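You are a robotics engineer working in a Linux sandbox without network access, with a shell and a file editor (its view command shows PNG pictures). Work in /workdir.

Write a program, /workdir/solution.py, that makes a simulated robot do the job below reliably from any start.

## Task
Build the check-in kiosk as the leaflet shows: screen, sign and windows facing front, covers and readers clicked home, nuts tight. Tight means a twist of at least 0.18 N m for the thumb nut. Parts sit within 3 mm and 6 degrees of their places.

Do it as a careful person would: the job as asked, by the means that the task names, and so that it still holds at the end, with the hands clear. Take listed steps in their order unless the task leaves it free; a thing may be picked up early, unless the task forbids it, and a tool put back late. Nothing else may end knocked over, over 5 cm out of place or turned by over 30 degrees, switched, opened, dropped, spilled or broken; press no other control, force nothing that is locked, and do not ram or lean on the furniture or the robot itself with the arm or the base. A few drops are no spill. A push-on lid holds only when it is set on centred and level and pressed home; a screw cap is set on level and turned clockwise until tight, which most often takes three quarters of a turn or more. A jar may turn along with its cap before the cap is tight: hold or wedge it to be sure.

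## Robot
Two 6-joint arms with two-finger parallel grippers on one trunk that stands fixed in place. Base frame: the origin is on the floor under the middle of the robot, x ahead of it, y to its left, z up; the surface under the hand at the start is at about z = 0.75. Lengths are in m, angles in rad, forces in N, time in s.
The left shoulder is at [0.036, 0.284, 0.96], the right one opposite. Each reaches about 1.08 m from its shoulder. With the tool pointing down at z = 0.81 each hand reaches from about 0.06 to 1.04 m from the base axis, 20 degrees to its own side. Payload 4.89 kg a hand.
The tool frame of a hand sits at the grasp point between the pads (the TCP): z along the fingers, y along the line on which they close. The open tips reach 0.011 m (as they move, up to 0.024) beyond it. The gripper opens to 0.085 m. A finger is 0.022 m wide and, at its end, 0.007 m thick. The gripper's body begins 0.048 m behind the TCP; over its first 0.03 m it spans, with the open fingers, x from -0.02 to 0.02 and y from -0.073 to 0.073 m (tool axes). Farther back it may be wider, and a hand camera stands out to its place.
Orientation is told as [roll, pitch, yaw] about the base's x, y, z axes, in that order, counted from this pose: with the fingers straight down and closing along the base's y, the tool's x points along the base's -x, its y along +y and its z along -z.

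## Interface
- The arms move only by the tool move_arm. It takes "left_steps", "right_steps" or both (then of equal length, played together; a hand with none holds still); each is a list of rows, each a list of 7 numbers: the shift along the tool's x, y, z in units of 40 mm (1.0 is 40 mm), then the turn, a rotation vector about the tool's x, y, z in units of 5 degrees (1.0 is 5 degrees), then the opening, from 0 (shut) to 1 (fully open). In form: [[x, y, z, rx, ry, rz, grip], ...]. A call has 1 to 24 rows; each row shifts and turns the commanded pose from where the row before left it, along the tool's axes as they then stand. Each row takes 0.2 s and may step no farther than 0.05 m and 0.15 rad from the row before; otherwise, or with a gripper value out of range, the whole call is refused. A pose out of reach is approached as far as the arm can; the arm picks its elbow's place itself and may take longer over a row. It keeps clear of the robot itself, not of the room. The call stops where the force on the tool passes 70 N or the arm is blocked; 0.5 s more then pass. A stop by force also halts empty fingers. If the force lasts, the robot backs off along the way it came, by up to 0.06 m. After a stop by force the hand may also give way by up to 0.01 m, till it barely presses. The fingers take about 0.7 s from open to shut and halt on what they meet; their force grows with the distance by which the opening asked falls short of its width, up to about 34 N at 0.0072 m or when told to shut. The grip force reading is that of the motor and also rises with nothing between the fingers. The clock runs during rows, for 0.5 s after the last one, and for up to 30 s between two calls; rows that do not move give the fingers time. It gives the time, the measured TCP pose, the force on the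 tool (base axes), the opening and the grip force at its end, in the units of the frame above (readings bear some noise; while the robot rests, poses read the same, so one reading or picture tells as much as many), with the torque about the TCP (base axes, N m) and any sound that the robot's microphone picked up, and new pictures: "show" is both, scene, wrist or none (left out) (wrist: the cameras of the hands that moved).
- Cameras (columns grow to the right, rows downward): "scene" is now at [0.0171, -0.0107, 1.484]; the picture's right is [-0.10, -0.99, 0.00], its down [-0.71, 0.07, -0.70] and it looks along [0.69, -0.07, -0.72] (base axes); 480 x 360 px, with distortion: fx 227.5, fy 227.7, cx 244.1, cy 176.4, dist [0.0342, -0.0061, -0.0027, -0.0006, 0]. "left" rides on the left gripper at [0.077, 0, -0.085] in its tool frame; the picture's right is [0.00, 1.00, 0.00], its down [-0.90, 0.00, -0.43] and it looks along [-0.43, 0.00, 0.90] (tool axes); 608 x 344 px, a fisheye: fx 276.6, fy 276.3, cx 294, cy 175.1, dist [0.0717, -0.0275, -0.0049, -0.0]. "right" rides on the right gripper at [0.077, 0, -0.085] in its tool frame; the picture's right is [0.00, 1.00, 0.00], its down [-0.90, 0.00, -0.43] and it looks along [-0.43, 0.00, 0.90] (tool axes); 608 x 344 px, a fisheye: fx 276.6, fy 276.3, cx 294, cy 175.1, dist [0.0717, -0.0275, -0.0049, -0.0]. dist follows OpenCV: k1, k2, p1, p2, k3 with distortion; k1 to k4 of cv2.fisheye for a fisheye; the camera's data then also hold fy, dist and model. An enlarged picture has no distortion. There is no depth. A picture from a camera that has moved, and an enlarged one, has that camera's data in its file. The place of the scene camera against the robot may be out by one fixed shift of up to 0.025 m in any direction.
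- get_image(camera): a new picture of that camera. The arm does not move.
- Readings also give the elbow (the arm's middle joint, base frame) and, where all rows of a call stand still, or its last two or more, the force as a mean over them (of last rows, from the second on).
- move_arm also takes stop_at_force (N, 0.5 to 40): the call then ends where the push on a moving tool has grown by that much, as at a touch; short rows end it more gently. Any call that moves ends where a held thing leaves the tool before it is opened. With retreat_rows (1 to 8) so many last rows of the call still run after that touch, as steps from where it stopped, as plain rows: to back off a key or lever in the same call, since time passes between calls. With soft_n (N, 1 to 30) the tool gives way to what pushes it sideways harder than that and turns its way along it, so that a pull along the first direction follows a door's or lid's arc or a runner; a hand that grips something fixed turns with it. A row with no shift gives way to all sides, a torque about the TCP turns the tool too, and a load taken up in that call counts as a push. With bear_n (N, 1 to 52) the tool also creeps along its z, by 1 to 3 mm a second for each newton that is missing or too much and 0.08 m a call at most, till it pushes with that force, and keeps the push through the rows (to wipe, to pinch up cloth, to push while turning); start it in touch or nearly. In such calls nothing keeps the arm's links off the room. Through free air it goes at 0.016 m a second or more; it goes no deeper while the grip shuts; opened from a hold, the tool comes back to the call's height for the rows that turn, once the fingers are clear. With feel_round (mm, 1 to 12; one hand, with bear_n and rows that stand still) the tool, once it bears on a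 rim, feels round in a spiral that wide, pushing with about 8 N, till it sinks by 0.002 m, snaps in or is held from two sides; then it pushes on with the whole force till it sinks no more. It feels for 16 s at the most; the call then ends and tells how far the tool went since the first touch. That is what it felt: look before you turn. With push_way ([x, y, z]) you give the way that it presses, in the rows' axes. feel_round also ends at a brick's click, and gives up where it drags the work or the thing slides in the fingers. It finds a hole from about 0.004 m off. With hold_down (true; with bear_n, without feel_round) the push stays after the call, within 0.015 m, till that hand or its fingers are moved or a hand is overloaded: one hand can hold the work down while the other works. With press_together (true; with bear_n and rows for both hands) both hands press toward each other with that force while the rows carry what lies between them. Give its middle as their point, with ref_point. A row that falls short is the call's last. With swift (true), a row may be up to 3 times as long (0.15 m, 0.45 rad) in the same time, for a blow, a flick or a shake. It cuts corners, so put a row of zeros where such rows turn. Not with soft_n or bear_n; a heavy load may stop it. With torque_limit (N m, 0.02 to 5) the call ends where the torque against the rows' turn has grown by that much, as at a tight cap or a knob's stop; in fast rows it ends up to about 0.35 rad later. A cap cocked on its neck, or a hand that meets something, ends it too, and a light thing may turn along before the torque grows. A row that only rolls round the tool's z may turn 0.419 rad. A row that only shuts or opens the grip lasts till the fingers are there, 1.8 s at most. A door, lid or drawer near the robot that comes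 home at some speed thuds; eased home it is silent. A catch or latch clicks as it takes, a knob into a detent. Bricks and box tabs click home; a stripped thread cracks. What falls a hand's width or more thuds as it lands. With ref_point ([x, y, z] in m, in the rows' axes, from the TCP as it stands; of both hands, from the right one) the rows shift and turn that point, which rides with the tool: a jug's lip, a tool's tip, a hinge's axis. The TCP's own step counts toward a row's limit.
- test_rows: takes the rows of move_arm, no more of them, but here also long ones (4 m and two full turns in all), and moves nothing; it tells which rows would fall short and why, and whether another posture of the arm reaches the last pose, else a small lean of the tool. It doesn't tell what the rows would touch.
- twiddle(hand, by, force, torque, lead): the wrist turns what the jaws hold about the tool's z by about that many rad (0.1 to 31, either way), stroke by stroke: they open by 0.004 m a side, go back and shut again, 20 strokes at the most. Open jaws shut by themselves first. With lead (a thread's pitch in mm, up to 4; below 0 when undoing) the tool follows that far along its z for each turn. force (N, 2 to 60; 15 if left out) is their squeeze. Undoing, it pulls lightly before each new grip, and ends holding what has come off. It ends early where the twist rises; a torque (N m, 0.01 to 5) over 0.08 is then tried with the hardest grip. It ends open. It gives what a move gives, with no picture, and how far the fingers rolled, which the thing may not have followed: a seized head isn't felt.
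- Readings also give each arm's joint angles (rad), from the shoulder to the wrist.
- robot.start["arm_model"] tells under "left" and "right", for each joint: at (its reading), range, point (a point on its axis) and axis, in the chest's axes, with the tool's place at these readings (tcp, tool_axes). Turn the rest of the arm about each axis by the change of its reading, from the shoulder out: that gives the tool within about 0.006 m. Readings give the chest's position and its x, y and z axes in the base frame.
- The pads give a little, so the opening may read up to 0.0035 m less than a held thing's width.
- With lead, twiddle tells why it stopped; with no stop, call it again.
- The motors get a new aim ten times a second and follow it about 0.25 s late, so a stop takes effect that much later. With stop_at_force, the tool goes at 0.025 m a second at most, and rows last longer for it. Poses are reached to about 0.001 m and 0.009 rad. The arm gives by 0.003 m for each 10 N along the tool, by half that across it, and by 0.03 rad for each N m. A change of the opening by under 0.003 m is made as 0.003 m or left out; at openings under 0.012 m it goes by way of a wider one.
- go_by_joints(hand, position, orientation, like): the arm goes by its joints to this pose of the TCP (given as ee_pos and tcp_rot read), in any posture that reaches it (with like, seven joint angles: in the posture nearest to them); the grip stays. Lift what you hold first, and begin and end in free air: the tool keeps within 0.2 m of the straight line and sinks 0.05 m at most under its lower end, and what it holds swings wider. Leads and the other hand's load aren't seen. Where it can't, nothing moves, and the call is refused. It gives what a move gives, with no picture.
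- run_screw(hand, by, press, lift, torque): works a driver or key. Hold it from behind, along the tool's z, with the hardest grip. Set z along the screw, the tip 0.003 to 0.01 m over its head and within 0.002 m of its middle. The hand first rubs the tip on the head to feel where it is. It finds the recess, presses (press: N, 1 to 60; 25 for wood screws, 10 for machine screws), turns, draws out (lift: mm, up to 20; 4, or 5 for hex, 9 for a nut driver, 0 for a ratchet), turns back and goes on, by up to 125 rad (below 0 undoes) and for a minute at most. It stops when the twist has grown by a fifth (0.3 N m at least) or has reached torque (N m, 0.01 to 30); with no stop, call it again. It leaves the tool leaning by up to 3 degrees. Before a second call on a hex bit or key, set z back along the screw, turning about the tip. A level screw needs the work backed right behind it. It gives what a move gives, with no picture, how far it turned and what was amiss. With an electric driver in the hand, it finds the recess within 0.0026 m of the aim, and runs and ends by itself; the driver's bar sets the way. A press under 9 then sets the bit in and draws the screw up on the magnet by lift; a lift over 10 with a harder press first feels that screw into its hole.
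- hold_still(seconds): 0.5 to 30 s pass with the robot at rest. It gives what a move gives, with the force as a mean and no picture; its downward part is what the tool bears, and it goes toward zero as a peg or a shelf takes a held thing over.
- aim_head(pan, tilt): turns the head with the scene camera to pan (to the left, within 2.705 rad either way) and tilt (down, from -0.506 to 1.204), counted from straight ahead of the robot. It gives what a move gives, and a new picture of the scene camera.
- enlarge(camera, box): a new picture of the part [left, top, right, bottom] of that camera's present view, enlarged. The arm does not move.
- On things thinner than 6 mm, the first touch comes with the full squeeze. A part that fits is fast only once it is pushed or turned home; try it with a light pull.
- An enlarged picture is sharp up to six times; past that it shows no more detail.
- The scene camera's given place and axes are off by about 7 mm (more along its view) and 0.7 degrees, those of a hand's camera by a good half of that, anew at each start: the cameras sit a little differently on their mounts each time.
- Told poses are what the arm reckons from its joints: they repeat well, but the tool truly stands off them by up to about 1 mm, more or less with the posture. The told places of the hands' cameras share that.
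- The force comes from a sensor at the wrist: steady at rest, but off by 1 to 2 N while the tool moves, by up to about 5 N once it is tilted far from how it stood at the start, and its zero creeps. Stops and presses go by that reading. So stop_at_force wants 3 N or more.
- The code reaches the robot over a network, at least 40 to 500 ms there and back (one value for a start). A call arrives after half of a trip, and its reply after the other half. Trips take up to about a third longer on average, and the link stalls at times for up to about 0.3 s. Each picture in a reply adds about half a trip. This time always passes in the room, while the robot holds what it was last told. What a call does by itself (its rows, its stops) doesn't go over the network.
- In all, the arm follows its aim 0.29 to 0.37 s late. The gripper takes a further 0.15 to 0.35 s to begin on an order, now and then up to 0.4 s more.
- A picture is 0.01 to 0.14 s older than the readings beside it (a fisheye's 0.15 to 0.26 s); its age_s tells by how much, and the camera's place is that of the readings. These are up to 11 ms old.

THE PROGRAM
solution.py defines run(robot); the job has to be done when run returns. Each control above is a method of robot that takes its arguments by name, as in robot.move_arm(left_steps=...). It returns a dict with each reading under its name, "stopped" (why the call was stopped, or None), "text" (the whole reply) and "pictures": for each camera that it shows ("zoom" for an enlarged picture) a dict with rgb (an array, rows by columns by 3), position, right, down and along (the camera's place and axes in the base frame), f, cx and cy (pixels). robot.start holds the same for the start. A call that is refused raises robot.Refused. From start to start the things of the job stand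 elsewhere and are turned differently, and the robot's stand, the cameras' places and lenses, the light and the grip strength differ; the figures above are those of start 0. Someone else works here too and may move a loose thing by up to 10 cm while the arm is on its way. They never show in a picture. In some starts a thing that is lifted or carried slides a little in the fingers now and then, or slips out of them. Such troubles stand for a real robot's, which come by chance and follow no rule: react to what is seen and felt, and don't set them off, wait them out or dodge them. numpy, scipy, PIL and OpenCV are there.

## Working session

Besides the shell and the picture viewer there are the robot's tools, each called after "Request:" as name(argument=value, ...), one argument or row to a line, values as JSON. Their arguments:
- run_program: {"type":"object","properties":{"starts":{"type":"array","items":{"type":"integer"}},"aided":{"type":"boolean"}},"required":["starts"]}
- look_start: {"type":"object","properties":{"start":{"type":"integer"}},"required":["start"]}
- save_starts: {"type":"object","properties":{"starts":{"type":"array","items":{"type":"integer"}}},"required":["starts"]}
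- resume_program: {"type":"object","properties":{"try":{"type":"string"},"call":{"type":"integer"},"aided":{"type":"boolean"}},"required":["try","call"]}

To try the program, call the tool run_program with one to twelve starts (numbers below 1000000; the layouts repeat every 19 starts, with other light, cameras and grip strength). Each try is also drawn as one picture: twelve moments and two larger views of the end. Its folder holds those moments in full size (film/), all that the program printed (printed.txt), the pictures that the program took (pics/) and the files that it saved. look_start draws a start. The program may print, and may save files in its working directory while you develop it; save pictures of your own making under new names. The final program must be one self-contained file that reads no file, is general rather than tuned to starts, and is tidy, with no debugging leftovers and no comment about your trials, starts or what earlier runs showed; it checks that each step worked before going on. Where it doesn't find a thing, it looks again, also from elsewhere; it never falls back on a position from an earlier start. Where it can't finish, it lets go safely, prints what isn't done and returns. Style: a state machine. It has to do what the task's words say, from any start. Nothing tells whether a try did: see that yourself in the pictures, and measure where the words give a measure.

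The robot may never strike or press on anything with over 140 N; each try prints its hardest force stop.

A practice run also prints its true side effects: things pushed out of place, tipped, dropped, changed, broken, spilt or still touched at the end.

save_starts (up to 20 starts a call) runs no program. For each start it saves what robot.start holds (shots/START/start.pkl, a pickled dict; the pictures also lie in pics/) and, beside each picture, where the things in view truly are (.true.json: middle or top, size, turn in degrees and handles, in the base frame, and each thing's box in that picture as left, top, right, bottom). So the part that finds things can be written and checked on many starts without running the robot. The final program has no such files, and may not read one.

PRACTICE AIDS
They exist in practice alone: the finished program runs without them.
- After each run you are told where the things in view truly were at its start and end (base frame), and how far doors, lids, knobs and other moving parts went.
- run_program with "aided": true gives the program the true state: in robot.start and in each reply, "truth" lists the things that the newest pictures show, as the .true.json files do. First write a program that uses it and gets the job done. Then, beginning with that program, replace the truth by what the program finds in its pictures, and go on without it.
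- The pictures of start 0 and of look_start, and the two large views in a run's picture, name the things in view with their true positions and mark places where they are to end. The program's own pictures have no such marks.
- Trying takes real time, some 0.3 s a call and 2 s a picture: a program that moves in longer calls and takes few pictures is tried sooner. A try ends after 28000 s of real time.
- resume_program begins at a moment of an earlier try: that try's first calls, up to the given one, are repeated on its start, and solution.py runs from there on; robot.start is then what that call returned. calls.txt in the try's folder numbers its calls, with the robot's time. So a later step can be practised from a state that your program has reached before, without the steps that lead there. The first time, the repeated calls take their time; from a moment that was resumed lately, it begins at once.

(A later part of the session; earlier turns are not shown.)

View /workdir/v/a.png

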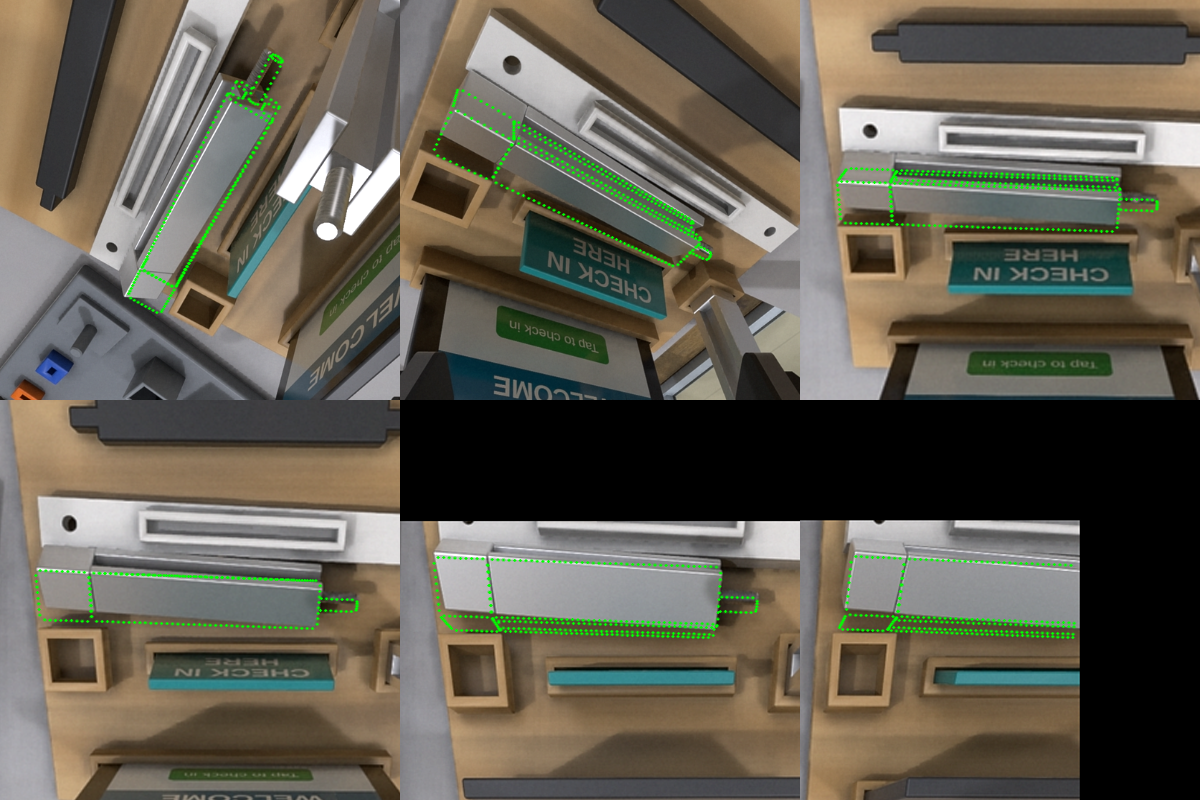

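```bash
cd /workdir; wc -l src/*.py; cat dev.sh build.sh; ls runs | tail -5
```

```text
  254 src/a_geom.py
  225 src/b_models.py
  435 src/c_vision.py
  169 src/d_arm.py
   92 src/e_bench.py
  333 src/f_plan.py
  542 src/g_task.py
 2050 total
cd /workdir; cat src/*.py dev/dbg.py > solution.py; echo "$1" >> solution.py; python -m py_compile solution.py
cat /workdir/src/*.py > /workdir/solution.py
026_start12
026_start13
026_start14
026_start16
026_start17
```

```bash
cd /workdir; cat src/a_geom.py src/b_models.py
```

```text
"""Builds the check-in kiosk from its leaflet.

The parts are found and followed by fitting their edge models to enlarged hand-camera
pictures. A planner picks a grasp that is free at both ends of each move, and lays a part
down in between where it has to be turned over. A state machine takes each part through
look, grasp, carry, fit and check.
"""
import collections
import enum
import functools
import itertools

import cv2
import numpy as np
from scipy.spatial.transform import Rotation

# ---------------------------------------------------------------- geometry

X, Y, Z = np.eye(3)
MM = 1e-3
TABLE = 0.75
BOARD = 0.009
FINGERS_DOWN = np.diag([-1.0, 1.0, -1.0])
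inv = np.linalg.inv
norm = np.linalg.norm


def rot(vector):
    return Rotation.from_rotvec(vector).as_matrix()


def rotvec(matrix):
    return Rotation.from_matrix(matrix).as_rotvec()


def unit(v):
    v = np.asarray(v, float)
    return v / np.maximum(norm(v, axis=-1, keepdims=True), 1e-12)


def pose(place=(0, 0, 0), axes=np.eye(3)):
    T = np.eye(4)
    T[:3, :3], T[:3, 3] = axes, place
    return T


def turned(axis, degrees):
    return pose(axes=rot(axis * np.radians(degrees)))


def shifted(T, by):
    return pose(T[:3, 3] + by, T[:3, :3])


def apply(T, points):
    return np.asarray(points, float) @ T[:3, :3].T + T[:3, 3]


def heading(T):
    return np.arctan2(T[1, 0], T[0, 0])


def angle(a, b):
    return np.arctan2(norm(np.cross(a, b)), a @ b)


def swing(a, b):
    """Rotation vector of the shortest turn from direction a to direction b."""
    return unit(np.cross(a, b)) * angle(a, b)


def gap(A, B):
    """Distance and angle between two poses."""
    return norm(A[:3, 3] - B[:3, 3]), norm(rotvec(A[:3, :3].T @ B[:3, :3]))


class Boxes:
    """A set of oriented boxes."""

    def __init__(self, mid=(), half=(), axes=None):
        self.mid = np.reshape(mid, (-1, 3)).astype(float)
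        self.half = np.reshape(half, (-1, 3)).astype(float)
        self.axes = np.tile(np.eye(3), (len(self.mid), 1, 1)) if axes is None else axes

    def __len__(self):
        return len(self.mid)

    def __getitem__(self, which):
        return Boxes(self.mid[which], self.half[which], self.axes[which].reshape(-1, 3, 3))

    def __add__(self, other):
        return Boxes(np.r_[self.mid, other.mid], np.r_[self.half, other.half],
                     np.r_[self.axes, other.axes])

    def at(self, T):
        return Boxes(apply(T, self.mid), self.half, T[:3, :3] @ self.axes)

    def grown(self, by):
        return Boxes(self.mid, self.half + by, self.axes)

    def corners(self):
        signs = np.array(list(itertools.product((-1, 1), repeat=3)))
        reach = np.einsum("bij,bcj->bci", self.axes, self.half[:, None] * signs)
        return (self.mid[:, None] + reach).reshape(-1, 3)

    def depth(self, points):
        """How far each point lies inside each box (below zero: outside)."""
        local = np.einsum("bji,pbj->pbi", self.axes, points[:, None] - self.mid)
        return (self.half - np.abs(local)).min(2)

    def hide(self, points, eye):
        """For each point and box, whether the box lies between the point and the eye."""
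        start = np.einsum("bji,bj->bi", self.axes, eye - self.mid)
        ray = ((points - eye) @ self.axes).transpose(1, 0, 2)
        ray[np.abs(ray) < 1e-9] = 1e-9
        half = self.half - 0.4 * MM
        a, b = (-half - start) / ray, (half - start) / ray
        enter, leave = np.minimum(a, b).max(2), np.maximum(a, b).min(2)
        return (enter < leave) & (enter < 1) & (leave > 0)

    def clearance(self, other, far=0.03):
        """Smallest gap to the other boxes by separating axes (below zero: they overlap)."""
        apart = other.mid[None] - self.mid[:, None]
        span, other_span = (np.einsum("bij,bj->bi", np.abs(s.axes), s.half) for s in (self, other))
        i, j = np.nonzero((np.abs(apart) - span[:, None] - other_span).max(2) < far)
        if not len(i):
            return far
        A, B = self.axes[i].transpose(0, 2, 1), other.axes[j].transpose(0, 2, 1)
        ways = np.concatenate([A, B, np.cross(A[:, :, None], B[:, None]).reshape(-1, 9, 3)], 1)
        length = norm(ways, axis=2)
        gaps = (np.abs(ways @ apart[i, j][..., None])
                - np.abs(ways @ self.axes[i]) @ self.half[i][..., None]
                - np.abs(ways @ other.axes[j]) @ other.half[j][..., None])[..., 0]
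        gaps = np.where(length > 0.01, gaps / np.maximum(length, 0.01), -1.0)
        return min(far, gaps.max(1).min())


class Shape:
    """A thing's solids and the edges that a camera sees of it, written in millimetres.

    Each edge sample holds the centre of its rounding, its direction, the normals of the two
    faces that meet there, the rounding's radius and the solid that it belongs to.
    """

    def __init__(self, spacing=4.0):
        self.spacing = spacing
        self.solids = Boxes()
        self.samples = np.zeros((0, 14))

    def _add(self, centre, along, first, second, radius):
        centre = np.atleast_2d(centre)
        columns = [np.broadcast_to(v, centre.shape) for v in (centre * MM, along, first, second)]
        extra = np.ones((len(centre), 1)) * np.c_[radius * MM, 0 * radius + len(self.solids) - 1]
        self.samples = np.r_[self.samples, np.hstack(columns + [extra])]

    def _spread(self, length):
        count = max(2, round(length / self.spacing))
        return ((np.arange(count) + 0.5) / count - 0.5)[:, None] * (length - min(2, length / 3))

    def _solid(self, wide, deep, z, at):
        half = np.array([wide, deep, z[1] - z[0]]) / 2
        mid = np.array([*at, (z[0] + z[1]) / 2])
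        self.solids += Boxes(mid * MM, half * MM)
        return mid, half

    def block(self, wide, deep, z, at=(0, 0), bevel=0.6):
        mid, half = self._solid(wide, deep, z, at)
        for k, a, b in itertools.product(range(3), (-1, 1), (-1, 1)):
            first, second = a * np.eye(3)[k - 1], b * np.eye(3)[k - 2]
            centre = mid + (first + second) * (half - bevel)
            along = np.eye(3)[k]
            self._add(centre + self._spread(2 * half[k]) * along, along, first, second, bevel)
        return self

    def rod(self, across, z, at=(0, 0), bevel=0.0, taper=0.0):
        mid, half = self._solid(across, across, z, at)
        heights = self._spread(2 * half[2])
        radii = across / 2 - 0.3 * np.maximum(taper - half[2] - heights[:, 0], 0)
        for way, radius in ((Z, across / 2), (-Z, across / 2 - 0.3 * taper)):
            self._add(mid + heights * Z, way, 0 * Z, 0 * Z, radii)
            out = self._spokes(2 * radius)
            centre = mid + way * (half[2] - bevel) + out * (radius - bevel)
            self._add(centre, np.cross(Z, out), way, out, bevel)
        return self

    def _spokes(self, across):
        count = max(12, round(np.pi * across / self.spacing))
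        turn = np.arange(count) * 2 * np.pi / count
        return np.c_[np.cos(turn), np.sin(turn), 0 * turn]

    def square(self, wide, deep, at, facing=Z):
        """A window, or the rim of a hole, on the last solid."""
        across = np.cross(facing, X)
        for way, other, length, width in ((X, across, wide, deep), (across, X, deep, wide)):
            for side in (-0.5, 0.5):
                centre = at + side * width * other + self._spread(length) * way
                self._add(centre, way, facing, facing, 0)
        return self

    def circle(self, across, at, facing=Z):
        out = self._spokes(across)
        self._add(at + out * across / 2, np.cross(Z, out), facing, facing, 0)
        return self

    def join(self, other, T):
        """Takes in another shape at that pose."""
        samples = other.samples[::max(round(self.spacing / other.spacing), 1)].copy()
        samples[:, :12] = (samples[:, :12].reshape(-1, 3) @ T[:3, :3].T).reshape(-1, 12)
        samples[:, :3] += T[:3, 3]
        samples[:, 13] += len(self.solids)
        self.samples = np.r_[self.samples, samples]
        self.solids += other.solids.at(T)
        return self

    def done(self):
        """Drops the edges that are buried in, or flush with, another solid."""
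        centre, _, first, second, radius, owner = self._columns()
        others = np.arange(len(self.solids)) != owner[:, None]
        corner = centre + (first + second) * radius[:, None]
        covered = [((self.solids.depth(corner + (a * first + b * second) * 0.1 * MM) > 0)
                    & others).any(1) for a, b in ((1, 1), (1, -1), (-1, 1))]
        free = (covered[0] == (covered[1] | covered[2])) & ~(covered[1] & covered[2])
        self.samples = self.samples[free]
        corners = self.solids.corners()
        self.low, self.high = corners.min(0), corners.max(0)
        self.mid, self.size = (self.low + self.high) / 2, self.high - self.low
        return self

    def travel(self, A, B):
        """How far its corners move, at the most, from one pose to another."""
        corners = self.solids.corners()
        return norm(apply(A, corners) - apply(B, corners), axis=1).max()

    def _columns(self):
        s = self.samples
        return s[:, 0:3], s[:, 3:6], s[:, 6:9], s[:, 9:12], s[:, 12], s[:, 13].astype(int)

    def outline(self, eye):
        """Points and directions of the edges seen from the eye, all in the thing's own frame."""
        centre, along, first, second, radius, owner = self._columns()
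        view = unit(eye - centre)
        a, b = (first * view).sum(1), (second * view).sum(1)
        bulge = first + second
        side = unit(np.cross(along, view))
        side[(side * bulge).sum(1) < 0] *= -1
        points = centre + radius[:, None] * np.where(((a > 0) & (b > 0))[:, None], unit(bulge), side)
        seen = ((np.maximum(a, b) > 0.2) | ~bulge.any(1)) & (np.abs((along * view).sum(1)) < 0.96)
        index = np.flatnonzero(seen)
        if len(self.solids) > 1:
            probe = points[index] + bulge[index] * radius[index, None] * 0.4
            hidden = self.solids.hide(probe, eye)
            hidden[np.arange(len(index)), owner[index]] = False
            index = index[~hidden.any(1)]
        return points[index], along[index], index


# ---------------------------------------------------------------- the things of the job

BOX_TURNS = sorted(np.round(Rotation.create_group("O").as_matrix()), key=lambda R: -np.trace(R) - 9 * R[2, 2])
HALF_TURN = [rot(Z * k * np.pi) for k in range(2)]
QUARTER_TURNS = [rot(Z * k * np.pi / 2) for k in range(4)]
ROUND = [rot(Z * k * np.pi / 6) for k in range(12)]


def either_way_up(turns):
    return turns + [turn @ rot(X * np.pi) for turn in turns]


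class Kind:
    """One sort of thing (lengths in mm).

    colour: its top's tint against the base plate, and how far that may be off.
    same: the turns that change nothing about it.
    face: the print, window or hole (middle, normal, width, height) that tells which way it faces.
    grips: where the pads may close on it, as (height, axis, width).
    aside: how far from the middle of its length it may also be carried.
    """

    def __init__(self, name, shape, colour, same=(np.eye(3),), face=None, grips=(), aside=()):
        self.name, self.shape, self.face = name, shape.done(), face
        self.grips = [(x, *grip) for x in (0, *aside, *np.negative(aside)) for grip in grips]
        self.colour = np.array(colour, np.float32)
        self.round = len(same) >= len(ROUND)
        self.same = np.array([pose(shape.mid - R @ shape.mid, R) for R in same])
        self.body = shape.solids[[shape.solids.half.prod(1).argmax()]]
        core = shape.solids[(2 * shape.solids.half[:, 0] > 0.7 * shape.size[0])].corners()
        mid, size = (core.min(0) + core.max(0)) / 2, np.ptp(core, axis=0)
        self.alike = []
        for R in BOX_TURNS:
            known = any(np.allclose(A[:3, :3] @ S, R) for A in self.alike for S in same)
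            if np.allclose(np.abs(R) @ size, size, atol=2.5 * MM) and not known:
                self.alike.append(pose(mid - R @ mid, R))

    def likeness(self, tints):
        return np.exp(-(((tints - self.colour[0]) / self.colour[1]) ** 2).sum(-1) / 8)

    def resting(self, R, height=TABLE):
        """Its pose at this orientation, with its middle over the origin and its foot at that height."""
        middle = R @ self.shape.mid
        foot = (self.shape.solids.corners() @ R[2]).min()
        return pose((-middle[0], -middle[1], height - foot), R)

    def rests(self):
        """The orientations in which it stands or lies on a level top, upright first."""
        found = []
        for R in BOX_TURNS:
            on_end = abs(R[2, 0]) > 0.5 and self.shape.size[0] > 0.1 - MM
            known = any(np.allclose(R[2] @ S[:3, :3], A[2]) for A in found for S in self.same)
            if not on_end and not known:
                found.append(R)
        return found

    def steady(self, R):
        """Whether it stays put when it is set down this way."""
        corners = apply(self.resting(R, 0), self.shape.solids.corners())
        foot = corners[corners[:, 2] < 0.5 * MM]
        rolls = self in (ROLL, STYLUS) and abs(R[2, 2]) < 0.5
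        return not rolls and np.ptp(foot[:, :2], axis=0).min() > 0.15 * corners[:, 2].max()

    def stances(self, any_side):
        """The poses to look for at first: on the table, on a board, or propped on a board's edge."""
        small = self.shape.size.max() < 0.07
        leans = [rot(rot(Z * k * np.pi / 3) @ X * 0.3) for k in range(6 * small)]
        poses = []
        for R in self.rests()[:None if any_side else 1]:
            poses += [self.resting(R, TABLE + height) for height in (0, BOARD / 2, BOARD, 0.014)]
            poses += [self.resting(lean @ R) for lean in leans]
        return poses

    def falls(self):
        """The poses to look for after a fall, a list for each side: on top of things or leaning on them."""
        groups = {}
        for R in self.rests():
            size = np.abs(R) @ self.shape.size
            poses = [self.resting(R, TABLE + height) for height in np.arange(0, 0.055, 0.0045)]
            for axis, length in ((Y, max(size[0], size[2])), (X, max(size[1], size[2]))):
                step = min(0.012 / length, 0.27)
                for lean in np.arange(step, min(0.09 / length, 0.8), step):
                    poses += [self.resting(rot(axis * lean * way) @ R, TABLE + height)
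                              for way in (1, -1) for height in (0.002, 0.012)]
            groups.setdefault(np.abs(R[2]).argmax() if len(self.shape.solids) == 1 else tuple(R[2]), poses)
        return list(groups.values())


def base_shape():
    shape = Shape(5).block(260, 200, (0, 14), bevel=1.5).block(199.6, 37.8, (14, 26), (0, 68.2), 0.8)
    for x, wide in ((-70, 51.1), (0, 63.1), (70, 51.1)):
        shape.square(wide, 29.1, (x, 68.2, 25))
    for x in (-92, 92):
        shape.block(32.2, 30.3, (14, 42), (x, 0), 0.8).square(24.3, 22.3, (x, 0, 41))
    shape.block(43.7, 43.7, (14, 18.7), (-94, -66)).rod(10, (18.7, 45), (-94, -66), 0.8)
    shape.block(28.4, 21.4, (14, 25), (-22, -66), 1).square(12.4, 5.3, (-22, -66, 24))
    shape.block(23.4, 23.4, (14, 25), (42, -66), 1).square(9.3, 9.3, (42, -66, 24))
    return shape.block(30.8, 30.8, (14, 24), (100, -66), 0.8).square(22.8, 22.8, (100, -66, 23))


def post_shape():
    shape = Shape(3).block(24, 22, (0, 28)).block(10.2, 10.8, (28, 150), bevel=0.1)
    for y in (-8.1, 8.1):
        shape.block(23.6, 5.4, (28, 150), (0, y), 0.2)
    return shape.rod(6, (150, 172), bevel=0.8)


def rail_shape():
    shape = Shape(3).block(216, 24, (0, 12), bevel=0.1).circle(7.9, (-92, 0, 12)).circle(7.9, (92, 0, 12))
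    return shape.block(108, 14.4, (12, 21), bevel=1).square(100.5, 6.4, (0, 0, 20))


def ring_shape(across, hole, high):
    return Shape(2).rod(across, (0, high)).circle(hole, (0, 0, high)).circle(hole, (0, 0, 0), -Z)


def reader_shape(peg, body, window):
    shape = Shape(2).block(*peg[:2], (0, peg[2]), bevel=0.1)
    shape.block(*body[:2], (peg[2], peg[2] + body[2]), bevel=2)
    return shape.square(*window[:2], (0, -body[1] / 2, window[2]), -Y)


def printer_cover_shape():
    return Shape(2).block(51, 51, (0, 40)).square(34, 6, (0, -25.5, 17.8), -Y).square(45, 45, (0, 0, 1), -Z)


def board_shape(*racks):
    shape = Shape(8).block(238, 298, (0, 9), bevel=1)
    for at, wide, deep, high in racks:
        shape.block(wide, deep, (9, 9 + high), at, 1.5)
    return shape


def leaflet_shape():
    shape = Shape(10).block(420, 4, (0, 302))
    for z in (51, 139):
        shape.square(402, 88, (0, -2, z), -Y)
    return shape


GREY = ((0.03, -0.03, 0.3), (0.07, 0.1, 9.0))
WHITE = ((0.03, -0.05, 0.42), (0.06, 0.08, 0.3))
BLACK = ((0.03, -0.02, -0.42), (0.07, 0.08, 0.3))
WOOD = ((0.17, -0.27, 0.03), (0.1, 0.15, 0.4))
TEAL = ((-0.52, -0.03, -0.1), (0.2, 0.1, 0.4))
GREEN = ((-0.53, -0.44, -0.22), (0.2, 0.15, 0.4))
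RED = ((0.7, -0.07, -0.18), (0.25, 0.12, 0.4))
ORANGE = ((0.55, -0.48, 0.03), (0.18, 0.2, 0.4))
BLUE = ((-0.23, 0.46, -0.15), (0.15, 0.2, 0.4))

BASE = Kind("base", base_shape(), ((0, 0, 0), (0.2, 0.25, 1)))
LEAFLET = Kind("leaflet", leaflet_shape(), GREY)
PACK = Kind("power pack", Shape(2).block(62, 28, (0, 30)), GREEN, either_way_up(HALF_TURN),
            grips=((15, Y, 28), (15, Z, 30), (15, X, 62)))
BLOCK = Kind("ballast block", Shape(2).block(50, 28, (0, 30)), GREY, either_way_up(HALF_TURN),
             grips=((15, Y, 28), (15, Z, 30), (15, X, 50)))
COVER = Kind("ballast cover", Shape(3).block(207, 45, (0, 36)).square(201, 39, (0, 0, 1), -Z), WHITE, HALF_TURN,
             grips=((18, Y, 45), (18, Z, 36)), aside=(65,))
POST = Kind("post", post_shape(), GREY, HALF_TURN, grips=((124, Y, 21.6), (75, Y, 21.6), (75, X, 23.6)))
SILL = Kind("sill", Shape(3).block(146, 20, (0, 16), bevel=1).block(172, 9, (0, 16), bevel=1), BLACK,
            either_way_up(HALF_TURN), grips=((8, Y, 20), (8, Z, 16)), aside=(50,))
TABLET = Kind("tablet", Shape(3).block(172, 9, (0, 105), bevel=1), BLACK,
              face=((0, -4.5, 38.5), -Y, 82, 25), grips=((82, Y, 9), (23, Y, 9)), aside=(55,))
RAIL = Kind("rail", rail_shape(), WHITE, HALF_TURN, grips=((6, Y, 24), (10.5, Z, 21), (6, Z, 12)), aside=(40, 72))
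SIGN = Kind("sign", Shape(3).block(100, 6, (0, 46)), TEAL,
            face=((0, -3, 35.5), -Y, 74, 11), grips=((31, Y, 6), (23, Z, 46)), aside=(32,))
NUT = Kind("thumb nut", Shape(2).rod(14, (0, 4)).rod(27.5, (4, 15)).circle(6.5, (0, 0, 15)), BLACK, ROUND,
           grips=((9.5, Y, 27.4), (7.5, Z, 15)))
HOLDER = Kind("stylus holder", Shape(2).block(22, 22, (0, 40)).square(11, 11, (0, 0, 38)), WHITE,
              QUARTER_TURNS, face=((0, 0, 38.5), Z, 11, 11), grips=((24, Y, 22),))
ROLL = Kind("label roll", ring_shape(37.6, 12, 28), WHITE, either_way_up(ROUND),
            grips=((14, Y, 37.4), (14, Z, 28)))
STYLUS = Kind("stylus", Shape(2).rod(9, (0, 95), bevel=1, taper=9.5), RED, ROUND, grips=((72, Y, 9), (54, Y, 9), (28, Y, 9)))
ORANGE_READER = Kind("orange reader", reader_shape((8.6, 8.6, 10.5), (30, 28, 42), (20, 18, 32.6)), ORANGE,
                     face=((0, -14, 32.6), -Y, 20, 18), grips=((31.5, X, 30), (31.5, Y, 28)))
BLUE_READER = Kind("blue reader", reader_shape((12, 5, 10.5), (44, 24, 36), (34, 17, 31.2)), BLUE,
                   face=((0, -12, 31.2), -Y, 34, 17), grips=((28, X, 44), (28, Y, 24)))
PRINTER_COVER = Kind("printer cover", printer_cover_shape(), TEAL,
                     face=((0, -25.5, 17.8), -Y, 34, 6), grips=((22, X, 51), (22, Y, 51)))

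# Each parts board, a part that comes in one of its racks, and where that rack is.
BOARDS = (
    (Kind("frame board", board_shape(((0, 60), 114, 18, 12), ((0, 125), 188, 22, 16),
                                     ((-96, 60), 38, 36, 20), ((96, 60), 38, 36, 20)), WOOD), SIGN, (0, 60, 0)),
    (Kind("small parts board", board_shape(((-82, 35), 31, 23, 13), ((-74, 113), 22, 22, 30),
                                           ((76, 112), 27, 27, 13)), WOOD), BLUE_READER, (-82, 35, 0)),
)
LOOSE_KINDS = (POST, TABLET, SIGN, COVER, RAIL, SILL, PRINTER_COVER, BLUE_READER, STYLUS, PACK,
               ORANGE_READER, ROLL, NUT, HOLDER, BLOCK)


class Place:
    """Where a part belongs on the base (mm), how deep it goes in, and how hard it is pushed home (N).

    A part that spans both posts goes in end by end: ends says how far out those are, and how
    far each may keep back from its post as it goes in.
    """

    def __init__(self, kind, at, depth, push, clicks=False, ends=None):
        self.kind, self.pose, self.depth = kind, pose(np.multiply(at, MM)), depth * MM
        self.push, self.clicks, self.ends = push, clicks, ends


LEAFLET_STEPS = (
    Place(PACK, (0, 68.2, 14), 12, 8),
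    Place(BLOCK, (-70, 68.2, 14), 12, 8),
    Place(BLOCK, (70, 68.2, 14), 12, 8),
    Place(COVER, (0, 68.2, 14), 30, 34, clicks=True),
    Place(POST, (-92, 0, 14), 28, 20),
    Place(POST, (92, 0, 14), 28, 20),
    Place(SILL, (0, 0, 42), 122, 8, ends=(86, 1.4)),
    Place(TABLET, (0, 0, 58), 106, 8, ends=(86, 1.4)),
    Place(RAIL, (0, 0, 164), 22, 10, ends=(92, 0)),
    Place(NUT, (-92, 0, 176), 10, 4),
    Place(NUT, (92, 0, 176), 10, 4),
    Place(SIGN, (0, 0, 176), 9, 10),
    Place(HOLDER, (100, -66, 14), 10, 10),
    Place(ROLL, (-94, -66, 18.7), 26, 5),
    Place(ORANGE_READER, (42, -66, 14.5), 10.5, 34, clicks=True),
    Place(BLUE_READER, (-22, -66, 14.5), 10.5, 34, clicks=True),
    Place(PRINTER_COVER, (-94, -66, 14), 33, 34, clicks=True),
    Place(STYLUS, (100, -66, 17), 37, 4),
)
```

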